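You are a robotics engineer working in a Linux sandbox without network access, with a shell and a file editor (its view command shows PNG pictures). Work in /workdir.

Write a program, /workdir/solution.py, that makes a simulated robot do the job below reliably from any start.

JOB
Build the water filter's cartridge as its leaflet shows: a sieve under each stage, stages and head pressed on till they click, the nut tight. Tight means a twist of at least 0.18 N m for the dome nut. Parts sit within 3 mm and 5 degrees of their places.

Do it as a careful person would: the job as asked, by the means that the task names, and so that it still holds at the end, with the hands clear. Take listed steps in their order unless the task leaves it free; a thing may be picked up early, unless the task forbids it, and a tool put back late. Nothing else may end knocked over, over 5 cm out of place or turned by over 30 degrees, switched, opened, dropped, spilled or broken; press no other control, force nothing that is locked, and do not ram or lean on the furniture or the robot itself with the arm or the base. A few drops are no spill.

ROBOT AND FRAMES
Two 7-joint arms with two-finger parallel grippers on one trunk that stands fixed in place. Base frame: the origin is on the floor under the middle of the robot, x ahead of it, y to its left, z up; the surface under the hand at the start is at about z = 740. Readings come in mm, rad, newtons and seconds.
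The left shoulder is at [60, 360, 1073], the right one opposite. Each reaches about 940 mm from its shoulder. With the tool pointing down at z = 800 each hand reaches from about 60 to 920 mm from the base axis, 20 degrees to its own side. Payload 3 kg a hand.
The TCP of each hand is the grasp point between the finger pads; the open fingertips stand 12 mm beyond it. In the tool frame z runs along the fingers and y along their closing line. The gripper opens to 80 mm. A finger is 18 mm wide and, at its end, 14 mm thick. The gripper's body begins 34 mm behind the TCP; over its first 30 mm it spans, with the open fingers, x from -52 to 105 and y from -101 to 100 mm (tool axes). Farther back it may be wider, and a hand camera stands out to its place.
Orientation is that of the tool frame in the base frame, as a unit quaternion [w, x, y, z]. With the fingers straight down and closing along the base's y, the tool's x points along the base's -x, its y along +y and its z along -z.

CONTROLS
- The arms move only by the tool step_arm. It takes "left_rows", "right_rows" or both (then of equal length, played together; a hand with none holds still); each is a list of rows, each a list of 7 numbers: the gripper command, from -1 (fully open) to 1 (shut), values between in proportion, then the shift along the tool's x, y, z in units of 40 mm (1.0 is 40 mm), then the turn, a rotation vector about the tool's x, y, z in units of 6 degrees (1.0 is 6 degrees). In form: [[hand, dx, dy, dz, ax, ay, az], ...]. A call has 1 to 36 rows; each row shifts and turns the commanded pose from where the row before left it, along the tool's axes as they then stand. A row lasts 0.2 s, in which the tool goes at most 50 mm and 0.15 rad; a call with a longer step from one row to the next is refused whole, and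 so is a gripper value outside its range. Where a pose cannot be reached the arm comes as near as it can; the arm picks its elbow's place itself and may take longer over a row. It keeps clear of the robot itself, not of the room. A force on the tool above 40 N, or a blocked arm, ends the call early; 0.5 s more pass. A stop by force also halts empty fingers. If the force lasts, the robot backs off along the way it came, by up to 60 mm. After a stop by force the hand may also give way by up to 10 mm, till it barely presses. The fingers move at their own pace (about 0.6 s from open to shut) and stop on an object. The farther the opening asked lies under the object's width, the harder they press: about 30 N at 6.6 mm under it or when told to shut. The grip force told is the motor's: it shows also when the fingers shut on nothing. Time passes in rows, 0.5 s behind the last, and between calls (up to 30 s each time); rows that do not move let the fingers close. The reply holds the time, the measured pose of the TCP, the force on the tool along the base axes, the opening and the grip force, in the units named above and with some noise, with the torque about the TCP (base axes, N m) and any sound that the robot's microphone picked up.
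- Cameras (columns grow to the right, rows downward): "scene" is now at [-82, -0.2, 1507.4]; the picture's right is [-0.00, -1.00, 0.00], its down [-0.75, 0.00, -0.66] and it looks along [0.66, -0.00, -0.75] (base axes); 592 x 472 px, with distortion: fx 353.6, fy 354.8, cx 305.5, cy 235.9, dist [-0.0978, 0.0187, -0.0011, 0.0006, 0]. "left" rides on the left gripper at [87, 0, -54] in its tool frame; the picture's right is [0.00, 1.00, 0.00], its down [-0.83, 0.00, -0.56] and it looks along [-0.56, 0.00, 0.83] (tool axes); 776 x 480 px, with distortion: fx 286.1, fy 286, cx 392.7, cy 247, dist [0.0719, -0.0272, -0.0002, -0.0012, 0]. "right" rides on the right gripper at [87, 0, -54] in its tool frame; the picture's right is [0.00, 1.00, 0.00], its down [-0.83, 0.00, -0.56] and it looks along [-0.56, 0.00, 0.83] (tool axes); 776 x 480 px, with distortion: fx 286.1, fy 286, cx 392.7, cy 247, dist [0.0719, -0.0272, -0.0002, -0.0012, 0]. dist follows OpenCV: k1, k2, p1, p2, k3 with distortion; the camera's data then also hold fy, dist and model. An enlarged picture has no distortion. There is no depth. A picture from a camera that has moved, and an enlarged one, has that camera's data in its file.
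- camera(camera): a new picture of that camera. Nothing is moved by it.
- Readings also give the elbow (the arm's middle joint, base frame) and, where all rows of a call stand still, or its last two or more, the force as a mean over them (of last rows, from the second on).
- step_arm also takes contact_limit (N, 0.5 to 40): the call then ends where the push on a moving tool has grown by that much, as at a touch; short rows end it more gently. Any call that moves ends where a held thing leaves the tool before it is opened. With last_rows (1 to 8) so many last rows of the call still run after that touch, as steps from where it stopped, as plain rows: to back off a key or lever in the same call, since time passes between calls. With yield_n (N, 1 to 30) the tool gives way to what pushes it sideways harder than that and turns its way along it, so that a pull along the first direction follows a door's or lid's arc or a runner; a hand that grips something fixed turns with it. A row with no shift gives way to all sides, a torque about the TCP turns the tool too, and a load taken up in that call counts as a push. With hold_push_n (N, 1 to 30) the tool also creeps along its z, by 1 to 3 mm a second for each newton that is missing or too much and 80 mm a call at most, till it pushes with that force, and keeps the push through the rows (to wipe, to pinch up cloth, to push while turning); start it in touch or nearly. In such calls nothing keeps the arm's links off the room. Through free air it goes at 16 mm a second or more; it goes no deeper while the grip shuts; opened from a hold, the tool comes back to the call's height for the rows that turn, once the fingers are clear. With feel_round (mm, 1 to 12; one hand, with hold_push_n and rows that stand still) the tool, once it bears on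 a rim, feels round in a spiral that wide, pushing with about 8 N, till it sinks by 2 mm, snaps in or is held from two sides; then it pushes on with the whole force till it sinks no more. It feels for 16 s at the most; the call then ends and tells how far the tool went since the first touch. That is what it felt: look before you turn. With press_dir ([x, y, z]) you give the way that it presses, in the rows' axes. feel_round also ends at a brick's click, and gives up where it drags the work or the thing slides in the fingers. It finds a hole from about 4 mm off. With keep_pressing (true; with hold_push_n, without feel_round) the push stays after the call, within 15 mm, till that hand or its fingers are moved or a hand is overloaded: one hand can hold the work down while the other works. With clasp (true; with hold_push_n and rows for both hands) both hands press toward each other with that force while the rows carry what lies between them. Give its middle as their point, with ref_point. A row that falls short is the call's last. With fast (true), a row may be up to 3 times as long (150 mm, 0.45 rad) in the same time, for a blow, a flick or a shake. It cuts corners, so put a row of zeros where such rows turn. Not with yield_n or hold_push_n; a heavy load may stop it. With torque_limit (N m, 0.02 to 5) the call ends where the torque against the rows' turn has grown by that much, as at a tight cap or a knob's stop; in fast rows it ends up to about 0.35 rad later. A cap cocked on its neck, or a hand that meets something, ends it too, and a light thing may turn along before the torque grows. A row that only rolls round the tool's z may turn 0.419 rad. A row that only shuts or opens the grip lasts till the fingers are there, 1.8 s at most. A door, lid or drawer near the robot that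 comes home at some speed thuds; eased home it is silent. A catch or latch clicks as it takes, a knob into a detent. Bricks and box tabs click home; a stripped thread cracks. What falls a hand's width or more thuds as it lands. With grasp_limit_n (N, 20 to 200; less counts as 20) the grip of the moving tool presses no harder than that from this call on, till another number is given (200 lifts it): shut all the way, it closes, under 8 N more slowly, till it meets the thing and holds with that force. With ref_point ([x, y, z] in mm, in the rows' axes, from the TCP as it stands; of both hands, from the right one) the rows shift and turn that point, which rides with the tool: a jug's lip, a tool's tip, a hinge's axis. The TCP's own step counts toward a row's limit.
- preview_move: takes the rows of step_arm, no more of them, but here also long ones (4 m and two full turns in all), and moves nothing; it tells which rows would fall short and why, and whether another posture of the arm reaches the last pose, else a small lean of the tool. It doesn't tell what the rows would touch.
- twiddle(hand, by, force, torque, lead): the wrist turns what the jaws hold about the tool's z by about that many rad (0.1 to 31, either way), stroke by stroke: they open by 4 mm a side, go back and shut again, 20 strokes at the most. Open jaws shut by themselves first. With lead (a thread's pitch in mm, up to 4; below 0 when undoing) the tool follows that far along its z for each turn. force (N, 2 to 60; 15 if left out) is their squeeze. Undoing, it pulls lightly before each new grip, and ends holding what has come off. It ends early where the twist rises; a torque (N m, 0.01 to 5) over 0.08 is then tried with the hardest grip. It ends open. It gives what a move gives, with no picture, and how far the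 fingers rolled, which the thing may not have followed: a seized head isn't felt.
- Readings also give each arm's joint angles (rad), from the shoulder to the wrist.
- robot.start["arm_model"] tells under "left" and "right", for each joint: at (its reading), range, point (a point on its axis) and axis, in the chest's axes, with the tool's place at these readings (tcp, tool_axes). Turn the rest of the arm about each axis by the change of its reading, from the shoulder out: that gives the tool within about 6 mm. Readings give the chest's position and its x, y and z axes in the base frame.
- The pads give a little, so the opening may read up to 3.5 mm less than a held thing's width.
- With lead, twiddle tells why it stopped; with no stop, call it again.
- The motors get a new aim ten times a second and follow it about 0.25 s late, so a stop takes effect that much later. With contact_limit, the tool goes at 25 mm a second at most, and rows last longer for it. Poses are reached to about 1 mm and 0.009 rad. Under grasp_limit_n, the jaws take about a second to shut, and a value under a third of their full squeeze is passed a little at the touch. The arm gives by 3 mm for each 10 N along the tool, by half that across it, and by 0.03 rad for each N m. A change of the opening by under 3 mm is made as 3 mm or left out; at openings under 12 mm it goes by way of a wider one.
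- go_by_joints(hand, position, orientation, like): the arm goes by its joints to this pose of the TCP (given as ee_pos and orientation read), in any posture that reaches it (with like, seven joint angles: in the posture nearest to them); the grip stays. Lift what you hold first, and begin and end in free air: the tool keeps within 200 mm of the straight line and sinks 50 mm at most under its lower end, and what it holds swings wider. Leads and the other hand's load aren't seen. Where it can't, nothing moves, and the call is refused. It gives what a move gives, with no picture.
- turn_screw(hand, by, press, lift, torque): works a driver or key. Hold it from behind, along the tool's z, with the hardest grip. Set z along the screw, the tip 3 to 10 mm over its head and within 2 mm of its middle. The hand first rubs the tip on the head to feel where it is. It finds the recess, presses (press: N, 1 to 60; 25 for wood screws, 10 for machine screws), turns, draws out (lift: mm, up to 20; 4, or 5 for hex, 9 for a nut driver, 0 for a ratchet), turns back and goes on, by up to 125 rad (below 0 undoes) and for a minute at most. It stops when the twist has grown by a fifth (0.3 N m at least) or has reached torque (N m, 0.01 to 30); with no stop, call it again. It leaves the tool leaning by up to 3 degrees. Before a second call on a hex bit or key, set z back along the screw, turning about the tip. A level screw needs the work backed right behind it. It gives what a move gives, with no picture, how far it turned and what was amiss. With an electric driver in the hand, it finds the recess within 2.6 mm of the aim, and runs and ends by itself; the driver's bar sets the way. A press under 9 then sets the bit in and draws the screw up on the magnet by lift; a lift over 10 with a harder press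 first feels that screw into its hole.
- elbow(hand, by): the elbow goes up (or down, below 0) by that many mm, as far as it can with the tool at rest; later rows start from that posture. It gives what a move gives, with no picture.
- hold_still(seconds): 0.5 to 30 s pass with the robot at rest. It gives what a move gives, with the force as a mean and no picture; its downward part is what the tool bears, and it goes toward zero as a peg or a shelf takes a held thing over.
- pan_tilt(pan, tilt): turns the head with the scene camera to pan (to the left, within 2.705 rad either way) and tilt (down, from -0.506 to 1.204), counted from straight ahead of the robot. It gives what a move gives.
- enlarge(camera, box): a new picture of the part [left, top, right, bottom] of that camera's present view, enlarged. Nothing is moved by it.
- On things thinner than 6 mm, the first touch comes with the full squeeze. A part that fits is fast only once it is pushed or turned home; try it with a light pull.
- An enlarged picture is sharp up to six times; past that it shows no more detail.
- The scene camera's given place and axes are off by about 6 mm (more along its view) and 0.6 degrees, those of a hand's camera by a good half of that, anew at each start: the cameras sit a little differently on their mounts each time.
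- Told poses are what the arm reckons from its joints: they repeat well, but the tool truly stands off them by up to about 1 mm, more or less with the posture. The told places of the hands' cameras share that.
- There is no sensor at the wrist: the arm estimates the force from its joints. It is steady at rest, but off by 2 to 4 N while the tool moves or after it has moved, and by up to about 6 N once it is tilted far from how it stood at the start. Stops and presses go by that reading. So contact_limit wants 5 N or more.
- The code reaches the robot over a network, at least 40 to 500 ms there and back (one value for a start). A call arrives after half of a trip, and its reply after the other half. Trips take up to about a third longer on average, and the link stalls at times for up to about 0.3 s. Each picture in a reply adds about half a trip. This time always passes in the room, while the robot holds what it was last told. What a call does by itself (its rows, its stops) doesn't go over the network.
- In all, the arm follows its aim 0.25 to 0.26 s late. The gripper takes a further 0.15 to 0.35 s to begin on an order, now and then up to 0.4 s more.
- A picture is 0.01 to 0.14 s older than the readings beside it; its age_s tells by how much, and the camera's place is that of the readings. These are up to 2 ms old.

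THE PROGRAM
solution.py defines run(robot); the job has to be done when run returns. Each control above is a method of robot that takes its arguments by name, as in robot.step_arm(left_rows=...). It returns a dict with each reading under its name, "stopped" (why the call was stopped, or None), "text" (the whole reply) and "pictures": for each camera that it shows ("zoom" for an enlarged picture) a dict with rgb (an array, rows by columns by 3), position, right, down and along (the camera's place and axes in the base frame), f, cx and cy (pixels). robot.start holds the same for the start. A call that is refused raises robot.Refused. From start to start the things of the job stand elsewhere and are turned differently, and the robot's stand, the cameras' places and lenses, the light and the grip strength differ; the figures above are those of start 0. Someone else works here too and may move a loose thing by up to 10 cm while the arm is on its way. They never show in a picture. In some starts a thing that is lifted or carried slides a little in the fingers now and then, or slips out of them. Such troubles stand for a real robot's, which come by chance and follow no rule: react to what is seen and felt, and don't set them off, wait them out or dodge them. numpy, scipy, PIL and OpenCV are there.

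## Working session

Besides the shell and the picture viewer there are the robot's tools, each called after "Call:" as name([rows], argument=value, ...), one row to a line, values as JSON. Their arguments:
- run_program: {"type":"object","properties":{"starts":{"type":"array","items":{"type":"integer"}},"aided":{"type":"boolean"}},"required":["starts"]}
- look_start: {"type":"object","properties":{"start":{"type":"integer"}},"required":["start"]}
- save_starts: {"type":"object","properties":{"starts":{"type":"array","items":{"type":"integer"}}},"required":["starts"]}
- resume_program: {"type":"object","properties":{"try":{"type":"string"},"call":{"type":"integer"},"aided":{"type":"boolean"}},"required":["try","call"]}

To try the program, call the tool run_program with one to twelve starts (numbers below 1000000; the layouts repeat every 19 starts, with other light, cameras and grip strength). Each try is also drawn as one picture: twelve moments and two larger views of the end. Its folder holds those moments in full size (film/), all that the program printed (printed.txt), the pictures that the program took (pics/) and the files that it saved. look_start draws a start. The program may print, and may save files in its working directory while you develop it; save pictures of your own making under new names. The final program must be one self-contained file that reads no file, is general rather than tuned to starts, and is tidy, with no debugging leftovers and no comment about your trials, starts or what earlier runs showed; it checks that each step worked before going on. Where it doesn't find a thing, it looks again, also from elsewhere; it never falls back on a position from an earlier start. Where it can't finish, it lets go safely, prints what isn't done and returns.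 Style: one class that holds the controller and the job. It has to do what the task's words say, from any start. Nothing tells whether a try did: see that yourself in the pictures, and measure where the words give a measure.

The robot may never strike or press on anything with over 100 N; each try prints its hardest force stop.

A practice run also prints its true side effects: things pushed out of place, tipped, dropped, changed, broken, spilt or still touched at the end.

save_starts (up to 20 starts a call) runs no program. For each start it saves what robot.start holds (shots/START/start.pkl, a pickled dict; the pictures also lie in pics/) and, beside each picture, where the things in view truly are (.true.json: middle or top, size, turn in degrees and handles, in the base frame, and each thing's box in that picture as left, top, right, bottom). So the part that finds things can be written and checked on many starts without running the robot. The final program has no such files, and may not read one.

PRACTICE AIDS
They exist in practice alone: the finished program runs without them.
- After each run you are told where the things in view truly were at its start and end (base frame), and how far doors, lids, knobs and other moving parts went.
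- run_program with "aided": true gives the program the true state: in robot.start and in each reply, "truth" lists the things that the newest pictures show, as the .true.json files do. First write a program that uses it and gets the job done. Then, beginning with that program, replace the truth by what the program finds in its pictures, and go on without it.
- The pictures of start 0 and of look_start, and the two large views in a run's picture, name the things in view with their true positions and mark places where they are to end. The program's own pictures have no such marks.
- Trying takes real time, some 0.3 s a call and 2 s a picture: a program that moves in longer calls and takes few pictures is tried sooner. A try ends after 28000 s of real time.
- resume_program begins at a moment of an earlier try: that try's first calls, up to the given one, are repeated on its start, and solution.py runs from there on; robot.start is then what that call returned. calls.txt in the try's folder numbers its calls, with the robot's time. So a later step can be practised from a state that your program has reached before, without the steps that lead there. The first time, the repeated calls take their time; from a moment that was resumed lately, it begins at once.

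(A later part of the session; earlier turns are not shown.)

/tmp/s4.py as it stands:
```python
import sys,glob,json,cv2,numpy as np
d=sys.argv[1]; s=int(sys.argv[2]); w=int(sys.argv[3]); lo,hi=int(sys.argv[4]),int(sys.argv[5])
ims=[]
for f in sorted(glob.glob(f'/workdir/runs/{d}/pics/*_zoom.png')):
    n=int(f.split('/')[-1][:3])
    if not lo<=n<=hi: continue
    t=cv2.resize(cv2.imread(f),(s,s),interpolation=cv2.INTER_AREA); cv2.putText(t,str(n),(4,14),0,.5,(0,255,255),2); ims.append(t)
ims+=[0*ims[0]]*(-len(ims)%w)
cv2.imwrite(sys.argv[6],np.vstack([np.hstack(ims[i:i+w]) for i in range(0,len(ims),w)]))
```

Call:
run_program(starts=[62007,62008,62009,62010,62011,62012,62013,62014,62015,62016,62017,62018])

```text
start 62007: the program ran to its end; ended at 1006 s after 510 calls; force stops 0; side effects: none; picture: runs/047_start62007/film.png
truly, at the start (base frame, mm): sieve disc middle [627.0, 139.0, 758.0], turned -90.0 degrees; sieve disc middle [623.0, 224.0, 758.0], turned -90.0 degrees; sieve disc middle [542.0, 169.0, 758.0], turned -90.0 degrees; sieve disc middle [748.0, 128.0, 758.0], turned 94.0 degrees; rubber seal middle [547.0, -121.0, 762.0], turned -90.0 degrees; ceramic dome middle [497.0, -219.0, 774.0], turned -161.0 degrees; clay bead stage middle [588.0, -224.0, 775.0], turned 62.0 degrees; sand stage middle [463.0, 293.0, 763.0], turned -86.0 degrees; zeolite stage middle [748.0, -62.0, 775.0], turned -48.0 degrees; carbon stage middle [595.0, 350.0, 775.0], turned 20.0 degrees; cartridge head middle [632.0, -111.0, 793.0], turned -90.0 degrees; dome nut middle [601.0, -366.0, 748.0], turned -10.0 degrees; mineral stone cage middle [632.0, 14.0, 784.0], turned -90.0 degrees; filter parts board middle [632.0, 14.0, 750.0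], turned -90.0 degrees; filter cartridge leaflet middle [910.0, -233.0, 873.0], turned -89.0 degrees
truly, at the end (base frame, mm): sieve disc middle [635.0, 14.0, 808.0], turned -70.0 degrees; sieve disc middle [636.0, 15.0, 914.0], turned -107.0 degrees; sieve disc middle [636.0, 14.0, 879.0], turned -107.0 degrees; sieve disc middle [636.0, 14.0, 844.0], turned 63.0 degrees; rubber seal middle [636.0, 14.0, 974.0], turned -82.0 degrees; ceramic dome middle [636.0, 15.0, 999.0], turned -148.0 degrees; clay bead stage middle [635.0, 14.0, 829.0], turned 80.0 degrees; sand stage middle [635.0, 14.0, 864.0], turned -103.0 degrees; zeolite stage middle [635.0, 14.0, 899.0], turned -16.0 degrees; carbon stage middle [635.0, 14.0, 934.0], turned -13.0 degrees; cartridge head middle [635.0, 14.0, 988.0], turned -103.0 degrees; dome nut middle [635.0, 14.0, 1032.0], turned -58.0 degrees
The cartridge is built.

start 62008: the program ran to its end; ended at 1067 s after 526 calls; force stops 0; side effects: none; picture: runs/047_start62008/film.png
truly, at the start (base frame, mm): sieve disc middle [657.0, 61.0, 758.0], turned -88.0 degrees; sieve disc middle [671.0, 132.0, 758.0], turned -10.0 degrees; sieve disc middle [495.0, 138.0, 747.0], turned -140.0 degrees; sieve disc middle [570.0, 160.0, 758.0], turned 172.0 degrees; rubber seal middle [588.0, -202.0, 762.0], turned -88.0 degrees; ceramic dome middle [785.0, 2.0, 774.0], turned 168.0 degrees; clay bead stage middle [515.0, -283.0, 769.0], turned 106.0 degrees; sand stage middle [804.0, -99.0, 775.0], turned 92.0 degrees; zeolite stage middle [665.0, -383.0, 775.0], turned 78.0 degrees; carbon stage middle [691.0, 263.0, 775.0], turned -47.0 degrees; cartridge head middle [673.0, -189.0, 793.0], turned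 -88.0 degrees; dome nut middle [782.0, -417.0, 753.0], turned 95.0 degrees; mineral stone cage middle [667.0, -64.0, 784.0], turned -88.0 degrees; filter parts board middle [667.0, -64.0, 750.0], turned -88.0 degrees; filter cartridge leaflet middle [950.0, -277.0, 873.0], turned -88.0 degrees
truly, at the end (base frame, mm): sieve disc middle [660.0, -65.0, 808.0], turned -63.0 degrees; sieve disc middle [660.0, -65.0, 844.0], turned 1.0 degrees; sieve disc middle [661.0, -65.0, 914.0], turned -161.0 degrees; sieve disc middle [661.0, -65.0, 879.0], turned 152.0 degrees; rubber seal middle [662.0, -65.0, 974.0], turned -104.0 degrees; ceramic dome middle [661.0, -65.0, 999.0], turned -171.0 degrees; clay bead stage middle [661.0, -65.0, 829.0], turned 86.0 degrees; sand stage middle [661.0, -65.0, 864.0], turned 88.0 degrees; zeolite stage middle [661.0, -65.0, 899.0], turned 104.0 degrees; carbon stage middle [661.0, -65.0, 934.0], turned -68.0 degrees; cartridge head middle [661.0, -65.0, 988.0], turned -127.0 degrees; dome nut middle [661.0, -65.0, 1032.0], turned 104.0 degrees
Setback: the nut is not where it was.
The cartridge is built.

start 62009: the program ran to its end; ended at 1101 s after 496 calls; force stops 0; side effects: none; picture: runs/047_start62009/film.png
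truly, at the start (base frame, mm): sieve disc middle [684.0, 38.0, 758.0], turned -96.0 degrees; sieve disc middle [528.0, 76.0, 747.0], turned 133.0 degrees; sieve disc middle [603.0, 76.0, 758.0], turned -96.0 degrees; sieve disc middle [679.0, 239.0, 758.0], turned -164.0 degrees; rubber seal middle [579.0, -213.0, 762.0], turned -96.0 degrees; ceramic dome middle [630.0, -317.0, 774.0], turned -79.0 degrees; clay bead stage middle [524.0, -300.0, 775.0], turned 177.0 degrees; sand stage middle [767.0, 30.0, 775.0], turned -16.0 degrees; zeolite stage middle [789.0, -221.0, 775.0], turned 117.0 degrees; carbon stage middle [774.0, 269.0, 769.0], turned 18.0 degrees; cartridge head middle [665.0, -211.0, 793.0], turned -96.0 degrees; dome nut middle [641.0, -401.0, 762.0], turned 97.0 degrees; mineral stone cage middle [677.0, -87.0, 784.0], turned -96.0 degrees; filter parts board middle [677.0, -87.0, 750.0], turned -96.0 degrees
truly, at the end (base frame, mm): sieve disc middle [680.0, -88.0, 879.0], turned -75.0 degrees; sieve disc middle [679.0, -88.0, 914.0], turned 80.0 degrees; sieve disc middle [679.0, -88.0, 808.0], turned -102.0 degrees; sieve disc middle [680.0, -88.0, 844.0], turned 175.0 degrees; rubber seal middle [680.0, -88.0, 974.0], turned -137.0 degrees; ceramic dome middle [680.0, -88.0, 999.0], turned -30.0 degrees; clay bead stage middle [679.0, -88.0, 829.0], turned 160.0 degrees; sand stage middle [679.0, -88.0, 864.0], turned -53.0 degrees; zeolite stage middle [679.0, -88.0, 899.0], turned 167.0 degrees; carbon stage middle [679.0, -88.0, 934.0], turned 76.0 degrees; cartridge head middle [679.0, -88.0, 988.0], turned -118.0 degrees; dome nut middle [679.0, -88.0, 1032.0], turned -62.0 degrees
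Setback: the clay stage is not where it was.
The cartridge is built.

start 62010: the program ran to its end; ended at 925 s after 498 calls; force stops 0; side effects: none; picture: runs/047_start62010/film.png
truly, at the start (base frame, mm): sieve disc middle [694.0, 134.0, 758.0], turned -96.0 degrees; sieve disc middle [697.0, 220.0, 758.0], turned -96.0 degrees; sieve disc middle [628.0, 167.0, 758.0], turned -16.0 degrees; sieve disc middle [571.0, 313.0, 757.0], turned 106.0 degrees; rubber seal middle [588.0, -116.0, 762.0], turned -96.0 degrees; ceramic dome middle [807.0, -126.0, 774.0], turned -92.0 degrees; clay bead stage middle [699.0, -357.0, 769.0], turned 60.0 degrees; sand stage middle [668.0, 401.0, 768.0], turned -177.0 degrees; zeolite stage middle [806.0, -2.0, 775.0], turned 170.0 degrees; carbon stage middle [779.0, 339.0, 775.0], turned -83.0 degrees; cartridge head middle [469.0, -116.0, 760.0], turned -175.0 degrees; dome nut middle [620.0, -276.0, 762.0], turned -75.0 degrees; mineral stone cage middle [686.0, 10.0, 784.0], turned -96.0 degrees; filter cartridge leaflet middle [936.0, -241.0, 873.0], turned -96.0 degrees; filter parts board middle [686.0, 10.0, 750.0], turned -96.0 degrees
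truly, at the end (base frame, mm): sieve disc middle [689.0, 12.0, 808.0], turned -60.0 degrees; sieve disc middle [688.0, 11.0, 879.0], turned -73.0 degrees; sieve disc middle [687.0, 12.0, 844.0], turned -30.0 degrees; sieve disc middle [688.0, 11.0, 914.0], turned -110.0 degrees; rubber seal middle [689.0, 11.0, 974.0], turned -97.0 degrees; ceramic dome middle [689.0, 11.0, 999.0], turned -49.0 degrees; clay bead stage middle [688.0, 11.0, 829.0], turned 5.0 degrees; sand stage middle [688.0, 11.0, 864.0], turned 73.0 degrees; zeolite stage middle [688.0, 11.0, 899.0], turned -161.0 degrees; carbon stage middle [688.0, 11.0, 934.0], turned -112.0 degrees; cartridge head middle [688.0, 11.0, 988.0], turned -140.0 degrees; dome nut middle [688.0, 11.0, 1032.0], turned 100.0 degrees
Setback: the sieve is not where it was.
The cartridge is built.

start 62011: the program ran to its end; ended at 1063 s after 508 calls; force stops 0; side effects: none; picture: runs/047_start62011/film.png
truly, at the start (base frame, mm): sieve disc middle [626.0, 135.0, 758.0], turned -91.0 degrees; sieve disc middle [623.0, 220.0, 758.0], turned -91.0 degrees; sieve disc middle [378.0, 72.0, 747.0], turned -20.0 degrees; sieve disc middle [502.0, 258.0, 758.0], turned -6.0 degrees; rubber seal middle [540.0, -124.0, 762.0], turned -91.0 degrees; ceramic dome middle [595.0, -304.0, 774.0], turned 126.0 degrees; clay bead stage middle [701.0, -305.0, 775.0], turned -151.0 degrees; sand stage middle [730.0, 135.0, 775.0], turned 113.0 degrees; zeolite stage middle [740.0, -193.0, 775.0], turned 34.0 degrees; carbon stage middle [717.0, 397.0, 769.0], turned -167.0 degrees; cartridge head middle [463.0, -133.0, 765.0], turned 40.0 degrees; dome nut middle [678.0, -113.0, 762.0], turned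 158.0 degrees; mineral stone cage middle [628.0, 9.0, 784.0], turned -91.0 degrees; filter parts board middle [628.0, 9.0, 750.0], turned -91.0 degrees
truly, at the end (base frame, mm): sieve disc middle [633.0, 10.0, 808.0], turned -64.0 degrees; sieve disc middle [632.0, 10.0, 844.0], turned -109.0 degrees; sieve disc middle [634.0, 9.0, 879.0], turned -3.0 degrees; sieve disc middle [633.0, 10.0, 914.0], turned -24.0 degrees; rubber seal middle [633.0, 9.0, 974.0], turned -84.0 degrees; ceramic dome middle [634.0, 10.0, 999.0], turned 156.0 degrees; clay bead stage middle [633.0, 10.0, 829.0], turned -119.0 degrees; sand stage middle [633.0, 10.0, 864.0], turned 96.0 degrees; zeolite stage middle [633.0, 10.0, 899.0], turned 51.0 degrees; carbon stage middle [633.0, 10.0, 934.0], turned 92.0 degrees; cartridge head middle [633.0, 10.0, 988.0], turned -76.0 degrees; dome nut middle [633.0, 10.0, 1032.0], turned -63.0 degrees
The cartridge is built.

start 62012: the program ran to its end; ended at 897 s after 458 calls; force stops 0; side effects: none; picture: runs/047_start62012/film.png
truly, at the start (base frame, mm): sieve disc middle [492.0, 136.0, 747.0], turned 171.0 degrees; sieve disc middle [647.0, 190.0, 758.0], turned -83.0 degrees; sieve disc middle [574.0, 125.0, 758.0], turned -83.0 degrees; sieve disc middle [659.0, 368.0, 747.0], turned 73.0 degrees; rubber seal middle [614.0, -162.0, 762.0], turned -83.0 degrees; ceramic dome middle [704.0, -349.0, 774.0], turned -9.0 degrees; clay bead stage middle [833.0, -374.0, 763.0], turned 179.0 degrees; sand stage middle [781.0, 121.0, 775.0], turned 60.0 degrees; zeolite stage middle [630.0, -257.0, 775.0], turned 117.0 degrees; carbon stage middle [779.0, 256.0, 775.0], turned -73.0 degrees; cartridge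 head middle [697.0, -142.0, 793.0], turned -83.0 degrees; dome nut middle [773.0, -304.0, 762.0], turned -108.0 degrees; mineral stone cage middle [682.0, -18.0, 784.0], turned -83.0 degrees; filter parts board middle [682.0, -18.0, 750.0], turned -83.0 degrees; syrup stand leaflet middle [926.0, 239.0, 873.0], turned -83.0 degrees
truly, at the end (base frame, mm): sieve disc middle [682.0, -18.0, 879.0], turned 169.0 degrees; sieve disc middle [684.0, -18.0, 844.0], turned -100.0 degrees; sieve disc middle [683.0, -18.0, 808.0], turned -85.0 degrees; sieve disc middle [683.0, -18.0, 914.0], turned 38.0 degrees; rubber seal middle [684.0, -17.0, 974.0], turned -87.0 degrees; ceramic dome middle [684.0, -17.0, 999.0], turned 3.0 degrees; clay bead stage middle [684.0, -18.0, 829.0], turned -152.0 degrees; sand stage middle [684.0, -18.0, 864.0], turned 43.0 degrees; zeolite stage middle [684.0, -18.0, 899.0], turned 130.0 degrees; carbon stage middle [684.0, -18.0, 934.0], turned -91.0 degrees; cartridge head middle [684.0, -18.0, 988.0], turned -127.0 degrees; dome nut middle [684.0, -18.0, 1032.0], turned -84.0 degrees
The cartridge is built.

start 62013: the program ran to its end; ended at 828 s after 475 calls; force stops 0; side effects: none; picture: runs/047_start62013/film.png
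truly, at the start (base frame, mm): sieve disc middle [403.0, 92.0, 747.0], turned -78.0 degrees; sieve disc middle [605.0, 112.0, 758.0], turned -68.0 degrees; sieve disc middle [501.0, 101.0, 758.0], turned 3.0 degrees; sieve disc middle [562.0, 235.0, 758.0], turned -138.0 degrees; rubber seal middle [524.0, -193.0, 762.0], turned -91.0 degrees; ceramic dome middle [434.0, -317.0, 762.0], turned -135.0 degrees; clay bead stage middle [671.0, -394.0, 775.0], turned -177.0 degrees; sand stage middle [717.0, 163.0, 775.0], turned 30.0 degrees; zeolite stage middle [705.0, -283.0, 775.0], turned -117.0 degrees; carbon stage middle [705.0, 297.0, 770.0], turned 103.0 degrees; cartridge head middle [609.0, -184.0, 793.0], turned -91.0 degrees; dome nut middle [681.0, -160.0, 762.0], turned -137.0 degrees; mineral stone cage middle [611.0, -59.0, 784.0], turned -91.0 degrees; filter parts board middle [611.0, -59.0, 750.0], turned -91.0 degrees; syrup stand leaflet middle [889.0, 161.0, 873.0], turned -91.0 degrees
truly, at the end (base frame, mm): sieve disc middle [611.0, -61.0, 879.0], turned -72.0 degrees; sieve disc middle [610.0, -61.0, 808.0], turned -76.0 degrees; sieve disc middle [611.0, -62.0, 844.0], turned -5.0 degrees; sieve disc middle [610.0, -61.0, 914.0], turned -162.0 degrees; rubber seal middle [611.0, -62.0, 974.0], turned -85.0 degrees; ceramic dome middle [611.0, -62.0, 999.0], turned -109.0 degrees; clay bead stage middle [611.0, -61.0, 829.0], turned -149.0 degrees; sand stage middle [611.0, -61.0, 864.0], turned 7.0 degrees; zeolite stage middle [611.0, -61.0, 899.0], turned -89.0 degrees; carbon stage middle [611.0, -61.0, 934.0], turned 154.0 degrees; cartridge head middle [611.0, -61.0, 988.0], turned -107.0 degrees; dome nut middle [611.0, -61.0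, 1032.0], turned 108.0 degrees
The cartridge is built.

start 62014: the program ran to its end; ended at 1123 s after 540 calls; force stops 1, the hardest at 40 N; side effects: none; picture: runs/047_start62014/film.png
truly, at the start (base frame, mm): sieve disc middle [690.0, 77.0, 758.0], turned -86.0 degrees; sieve disc middle [679.0, 161.0, 758.0], turned -86.0 degrees; sieve disc middle [603.0, 101.0, 758.0], turned -86.0 degrees; sieve disc middle [527.0, 174.0, 753.0], turned -133.0 degrees; rubber seal middle [629.0, -188.0, 762.0], turned -86.0 degrees; ceramic dome middle [721.0, -329.0, 774.0], turned 88.0 degrees; clay bead stage middle [821.0, -372.0, 775.0], turned 89.0 degrees; sand stage middle [636.0, 304.0, 770.0], turned -107.0 degrees; zeolite stage middle [843.0, -266.0, 775.0], turned 68.0 degrees; carbon stage middle [788.0, 128.0, 775.0], turned 118.0 degrees; cartridge head middle [480.0, 93.0, 760.0], turned -178.0 degrees; dome nut middle [887.0, -192.0, 749.0], turned -94.0 degrees; mineral stone cage middle [704.0, -47.0, 784.0], turned -86.0 degrees; filter parts board middle [704.0, -47.0, 750.0], turned -86.0 degrees
truly, at the end (base frame, mm): sieve disc middle [709.0, -47.0, 808.0], turned -14.0 degrees; sieve disc middle [709.0, -47.0, 879.0], turned -104.0 degrees; sieve disc middle [709.0, -47.0, 844.0], turned -88.0 degrees; sieve disc middle [709.0, -46.0, 914.0], turned 7.0 degrees; rubber seal middle [710.0, -47.0, 974.0], turned -89.0 degrees; ceramic dome middle [710.0, -47.0, 999.0], turned 112.0 degrees; clay bead stage middle [709.0, -47.0, 829.0], turned 100.0 degrees; sand stage middle [709.0, -47.0, 864.0], turned -52.0 degrees; zeolite stage middle [709.0, -47.0, 899.0], turned 92.0 degrees; carbon stage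 middle [709.0, -47.0, 934.0], turned 100.0 degrees; cartridge head middle [709.0, -47.0, 988.0], turned 67.0 degrees; dome nut middle [709.0, -47.0, 1032.0], turned 54.0 degrees
Setback: there is no clear way for the right arm.
Setback: the nut is not where it was.
The cartridge is built.

start 62015: the program ran to its end; ended at 1147 s after 549 calls; force stops 0; side effects: none; picture: runs/047_start62015/film.png
truly, at the start (base frame, mm): sieve disc middle [693.0, 74.0, 758.0], turned -96.0 degrees; sieve disc middle [698.0, 159.0, 758.0], turned -96.0 degrees; sieve disc middle [612.0, 113.0, 758.0], turned -96.0 degrees; sieve disc middle [541.0, 219.0, 747.0], turned 120.0 degrees; rubber seal middle [586.0, -176.0, 762.0], turned -96.0 degrees; ceramic dome middle [580.0, -276.0, 774.0], turned -25.0 degrees; clay bead stage middle [764.0, -286.0, 775.0], turned -105.0 degrees; sand stage middle [789.0, 124.0, 775.0], turned -96.0 degrees; zeolite stage middle [760.0, -429.0, 768.0], turned 59.0 degrees; carbon stage middle [832.0, 325.0, 769.0], turned -18.0 degrees; cartridge head middle [675.0, -205.0, 772.0], turned -14.0 degrees; dome nut middle [644.0, -405.0, 750.0], turned -21.0 degrees; mineral stone cage middle [685.0, -51.0, 784.0], turned -96.0 degrees; filter parts board middle [685.0, -51.0, 750.0], turned -96.0 degrees; filter cartridge leaflet middle [936.0, -337.0, 873.0], turned -97.0 degrees; syrup stand leaflet middle [981.0, 144.0, 873.0], turned -96.0 degrees
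truly, at the end (base frame, mm): sieve disc middle [688.0, -51.0, 808.0], turned -25.0 degrees; sieve disc middle [687.0, -52.0, 879.0], turned -164.0 degrees; sieve disc middle [688.0, -52.0, 844.0], turned -100.0 degrees; sieve disc middle [688.0, -52.0, 914.0], turned 72.0 degrees; rubber seal middle [688.0, -51.0, 975.0], turned -121.0 degrees; ceramic dome middle [688.0, -52.0, 1000.0], turned -19.0 degrees; clay bead stage middle [688.0, -52.0, 829.0], turned -79.0 degrees; sand stage middle [688.0, -52.0, 864.0], turned -115.0 degrees; zeolite stage middle [688.0, -52.0, 899.0], turned 88.0 degrees; carbon stage middle [688.0, -52.0, 934.0], turned 29.0 degrees; cartridge head middle [688.0, -52.0, 989.0], turned -81.0 degrees; dome nut middle [688.0, -52.0, 1033.0], turned 80.0 degrees
Setback: the sieve is not where it was.
The cartridge is built.

start 62016: the program ran to its end; ended at 959 s after 472 calls; force stops 0; side effects: none; picture: runs/047_start62016/film.png
truly, at the start (base frame, mm): sieve disc middle [528.0, 190.0, 758.0], turned 51.0 degrees; sieve disc middle [621.0, 235.0, 758.0], turned -84.0 degrees; sieve disc middle [418.0, 145.0, 747.0], turned -149.0 degrees; sieve disc middle [505.0, 289.0, 758.0], turned 154.0 degrees; rubber seal middle [584.0, -116.0, 762.0], turned -84.0 degrees; ceramic dome middle [676.0, -250.0, 774.0], turned -112.0 degrees; clay bead stage middle [759.0, -339.0, 763.0], turned -152.0 degrees; sand stage middle [783.0, 19.0, 775.0], turned 25.0 degrees; zeolite stage middle [737.0, -131.0, 775.0], turned 155.0 degrees; carbon stage middle [642.0, 329.0, 775.0], turned -109.0 degrees; cartridge head middle [670.0, -146.0, 772.0], turned 9.0 degrees; dome nut middle [558.0, -257.0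, 762.0], turned 100.0 degrees; mineral stone cage middle [654.0, 27.0, 784.0], turned -84.0 degrees; filter parts board middle [654.0, 27.0, 750.0], turned -84.0 degrees; syrup stand leaflet middle [902.0, 280.0, 873.0], turned -84.0 degrees
truly, at the end (base frame, mm): sieve disc middle [655.0, 26.0, 808.0], turned 40.0 degrees; sieve disc middle [655.0, 26.0, 844.0], turned -53.0 degrees; sieve disc middle [655.0, 26.0, 879.0], turned -146.0 degrees; sieve disc middle [654.0, 26.0, 914.0], turned 139.0 degrees; rubber seal middle [655.0, 26.0, 974.0], turned -84.0 degrees; ceramic dome middle [655.0, 27.0, 999.0], turned -98.0 degrees; clay bead stage middle [655.0, 26.0, 829.0], turned -120.0 degrees; sand stage middle [655.0, 26.0, 864.0], turned -93.0 degrees; zeolite stage middle [655.0, 26.0, 899.0], turned 172.0 degrees; carbon stage middle [655.0, 26.0, 934.0], turned -140.0 degrees; cartridge head middle [655.0, 26.0, 988.0], turned 155.0 degrees; dome nut middle [655.0, 26.0, 1032.0], turned 118.0 degrees
The cartridge is built.

start 62017: the program ran to its end; ended at 901 s after 517 calls; force stops 0; side effects: none; picture: runs/047_start62017/film.png
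truly, at the start (base frame, mm): sieve disc middle [669.0, 40.0, 758.0], turned -95.0 degrees; sieve disc middle [671.0, 125.0, 758.0], turned -95.0 degrees; sieve disc middle [549.0, 99.0, 758.0], turned -109.0 degrees; sieve disc middle [617.0, 197.0, 758.0], turned -169.0 degrees; rubber seal middle [567.0, -212.0, 762.0], turned -95.0 degrees; ceramic dome middle [743.0, -238.0, 774.0], turned 90.0 degrees; clay bead stage middle [668.0, -459.0, 763.0], turned -131.0 degrees; sand stage middle [785.0, -110.0, 775.0], turned -171.0 degrees; zeolite stage middle [766.0, -348.0, 775.0], turned -173.0 degrees; carbon stage middle [743.0, 196.0, 775.0], turned -59.0 degrees; cartridge head middle [652.0, -210.0, 793.0], turned -95.0 degrees; dome nut middle [747.0, -454.0, 750.0], turned 163.0 degrees; mineral stone cage middle [663.0, -85.0, 784.0], turned -95.0 degrees; filter parts board middle [663.0, -85.0, 750.0], turned -95.0 degrees
truly, at the end (base frame, mm): sieve disc middle [666.0, -85.0, 914.0], turned -92.0 degrees; sieve disc middle [666.0, -85.0, 808.0], turned -133.0 degrees; sieve disc middle [665.0, -85.0, 844.0], turned -117.0 degrees; sieve disc middle [665.0, -85.0, 879.0], turned 169.0 degrees; rubber seal middle [666.0, -85.0, 974.0], turned -92.0 degrees; ceramic dome middle [666.0, -85.0, 999.0], turned 50.0 degrees; clay bead stage middle [665.0, -85.0, 829.0], turned -93.0 degrees; sand stage middle [665.0, -85.0, 864.0], turned -178.0 degrees; zeolite stage middle [665.0, -85.0, 899.0], turned -151.0 degrees; carbon stage middle [665.0, -85.0, 934.0], turned -82.0 degrees; cartridge head middle [665.0, -85.0, 988.0], turned -115.0 degrees; dome nut middle [665.0, -85.0, 1032.0], turned -64.0 degrees
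Setback: the sieve is not where it was.
The cartridge is built.

start 62018: the program ran to its end; ended at 973 s after 527 calls; force stops 0; side effects: none; picture: runs/047_start62018/film.png
truly, at the start (base frame, mm): sieve disc middle [498.0, -37.0, 747.0], turned 116.0 degrees; sieve disc middle [680.0, -9.0, 758.0], turned 101.0 degrees; sieve disc middle [579.0, -25.0, 758.0], turned -87.0 degrees; sieve disc middle [638.0, 159.0, 758.0], turned 55.0 degrees; rubber seal middle [601.0, -315.0, 762.0], turned -87.0 degrees; ceramic dome middle [682.0, -444.0, 774.0], turned 112.0 degrees; clay bead stage middle [802.0, -231.0, 775.0], turned -155.0 degrees; sand stage middle [762.0, -40.0, 775.0], turned 15.0 degrees; zeolite stage middle [818.0, -405.0, 775.0], turned -178.0 degrees; carbon stage middle [765.0, 130.0, 775.0], turned -144.0 degrees; cartridge head middle [685.0, -300.0, 793.0], turned -87.0 degrees; dome nut middle [856.0, -528.0, 748.0], turned 37.0 degrees; mineral stone cage middle [678.0, -175.0, 784.0], turned -87.0 degrees; filter parts board middle [678.0, -175.0, 750.0], turned -87.0 degrees; filter cartridge leaflet middle [965.0, -383.0, 873.0], turned -87.0 degrees
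truly, at the end (base frame, mm): sieve disc middle [683.0, -176.0, 879.0], turned 54.0 degrees; sieve disc middle [682.0, -176.0, 808.0], turned 162.0 degrees; sieve disc middle [683.0, -176.0, 844.0], turned -130.0 degrees; sieve disc middle [682.0, -176.0, 914.0], turned 24.0 degrees; rubber seal middle [683.0, -175.0, 974.0], turned -93.0 degrees; ceramic dome middle [683.0, -175.0, 999.0], turned 136.0 degrees; clay bead stage middle [682.0, -175.0, 829.0], turned -153.0 degrees; sand stage middle [682.0, -175.0, 864.0], turned 0.0 degrees; zeolite stage middle [682.0, -175.0, 899.0], turned -164.0 degrees; carbon stage middle [682.0, -175.0, 934.0], turned -173.0 degrees; cartridge head middle [682.0, -175.0, 988.0], turned -126.0 degrees; dome nut middle [682.0, -175.0, 1032.0], turned 99.0 degrees
Setback: the fingers did not close on the sieve.
The cartridge is built.
```

```bash
cd /workdir && python3 /tmp/s4.py 047_start62018 110 12 70 300 /tmp/a.png; python3 /tmp/s4.py 047_start62014 110 12 55 170 /tmp/b.png; python3 - <<'E'
import cv2,numpy as np
cv2.imwrite('/tmp/a.png',np.vstack([cv2.imread('/tmp/a.png'),np.zeros((20,1320,3),np.uint8),cv2.imread('/tmp/b.png')]))
E
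grep -n -B8 -A22 "did not close on the sieve" runs/033_start173/log.txt | cut -c1-190 | head -50
```

```text
172-[288s c161] pick sieve
173-[288s c161]  plan sieve ('right', 'w', 11.0, 'open', 33, 'lean', 0, 'slope', 0, 'heading', 30, 'tilt', None, 'spare', 0) 0.1s
174-[292s c162]     step r 12  [496.3 -37.1 815.9] F [ 0.5 -0.7  0.3] Mz -0.04 0.22 w 33.0 0  
175-[293s c163]     hold_still None
176-[293s c164]   seek#38 inspect sieve mark 0.84 score 2206 at [497.3 -36.8 740.8] tilt 0.1 vs guess [-0.6 -0.8  0.7]
177-[296s c165]     step r 1  [496.6 -36.9 791.1] F [ 0.  -0.5  0.8] Mz -0.04 0.22 w 33.0 0  
178-[298s c166]     step r 8 {'contact_limit': 9} [495.9 -37.1 756.7] F [ 0.  -0.6  0.7] Mz -0.09 0.33 w 33.0 0  
179-[299s c167]     step r 1  [495.9 -37.1 756.7] F [ 0.1 -0.6  0.6] Mz -0.09 0.34 w 0.0 28  
180:[299s c167] !! pick the fingers did not close on the sieve
181-[300s c168]     step r 1  [495.9 -37.1 756.7] F [ 0.1 -0.6  0.7] Mz -0.09 0.33 w 22.1 0  
182-[302s c169]     step r 6  [496.2 -38.1 815.8] F [ 2.1 -0.2 -2.2] Mz -0.14 -0.2 w 22.1 0  
183-[306s c170]     step r 12  [ 401.5 -451.8 1099. ] F [ 1.6 -0.4 -0.7] Mz -0.06 0.08 w 22.1 0  
184-[306s c170] lay_in sieve
185-[307s c171]     hold_still None
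186-[307s c173] !gone sieve [497.2 -36.8 740.9]
187-[307s c173] survey
188-[310s c174]     step l 10  [ 599.6   66.  1150.4] F [ 1.2  0.4 -1. ] Mz 0.0 0.18 w 79.9 0  
189-[312s c175]     step r 5  [ 601.7 -416.5 1149.1] F [ 0.6  0.8 -0.6] Mz -0.16 0.13 w 79.9 0  
190-[314s c176]     hold_still None
191-[314s c178]  board (np.float64(140.43740844726562), np.float64(339.9429626464844), 0) [ 676.6 -175.1] 3.2 [(array([842.7,  64.7]), 3.2), (array([ 869.7, -394.5]), 3.2)]
192-[314s c179]   seek#39 hunt sieve mark 0.72 score 1857 at [410.  -81.9 738.7] tilt 0.3 vs guess [-2.8 -4.2 -1.3]
193-[320s c180]     step l 10  [ 399.3  450.2 1099.9] F [ 2.1 -2.8  1.7] Mz -0.1 0.29 w 79.9 0  
194-[321s c181]     step r 5  [ 401.4 -451.8 1099.4] F [ 0.9 -0.3  0.6] Mz 0.06 0.12 w 79.9 0  
195-[321s c181] pick sieve
196-[321s c181]  plan sieve ('right', 'w', 11.0, 'open', 33, 'lean', 0, 'slope', 0, 'heading', 75, 'tilt', None, 'spare', 0) 0.1s
197-[325s c182]     step r 11  [410.  -82.9 815.6] F [ 1.8 -0.9  0.1] Mz -0.1 0.01 w 33.3 0  
198-[326s c183]     hold_still None
199-[326s c184]   seek#40 inspect sieve mark 0.79 score 1902 at [409.9 -82.5 740.8] tilt 0.0 vs guess [-0.5 -1.1  0.7]
200-[329s c185]     step r 1  [409.3 -84.4 792. ] F [ 1.2 -0.8  1.1] Mz -0.09 0.31 w 33.3 0  
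201-[330s c186]     step r 1  [408.9 -83.2 791.3] F [ 0.1 -0.5  0.2] Mz 0.0 0.23 w 33.3 0  
202-[331s c187]     step r 1  [410.2 -82.1 791.7] F [-0.6 -0.5  0. ] Mz 0.0 0.09 w 33.3 0  
```

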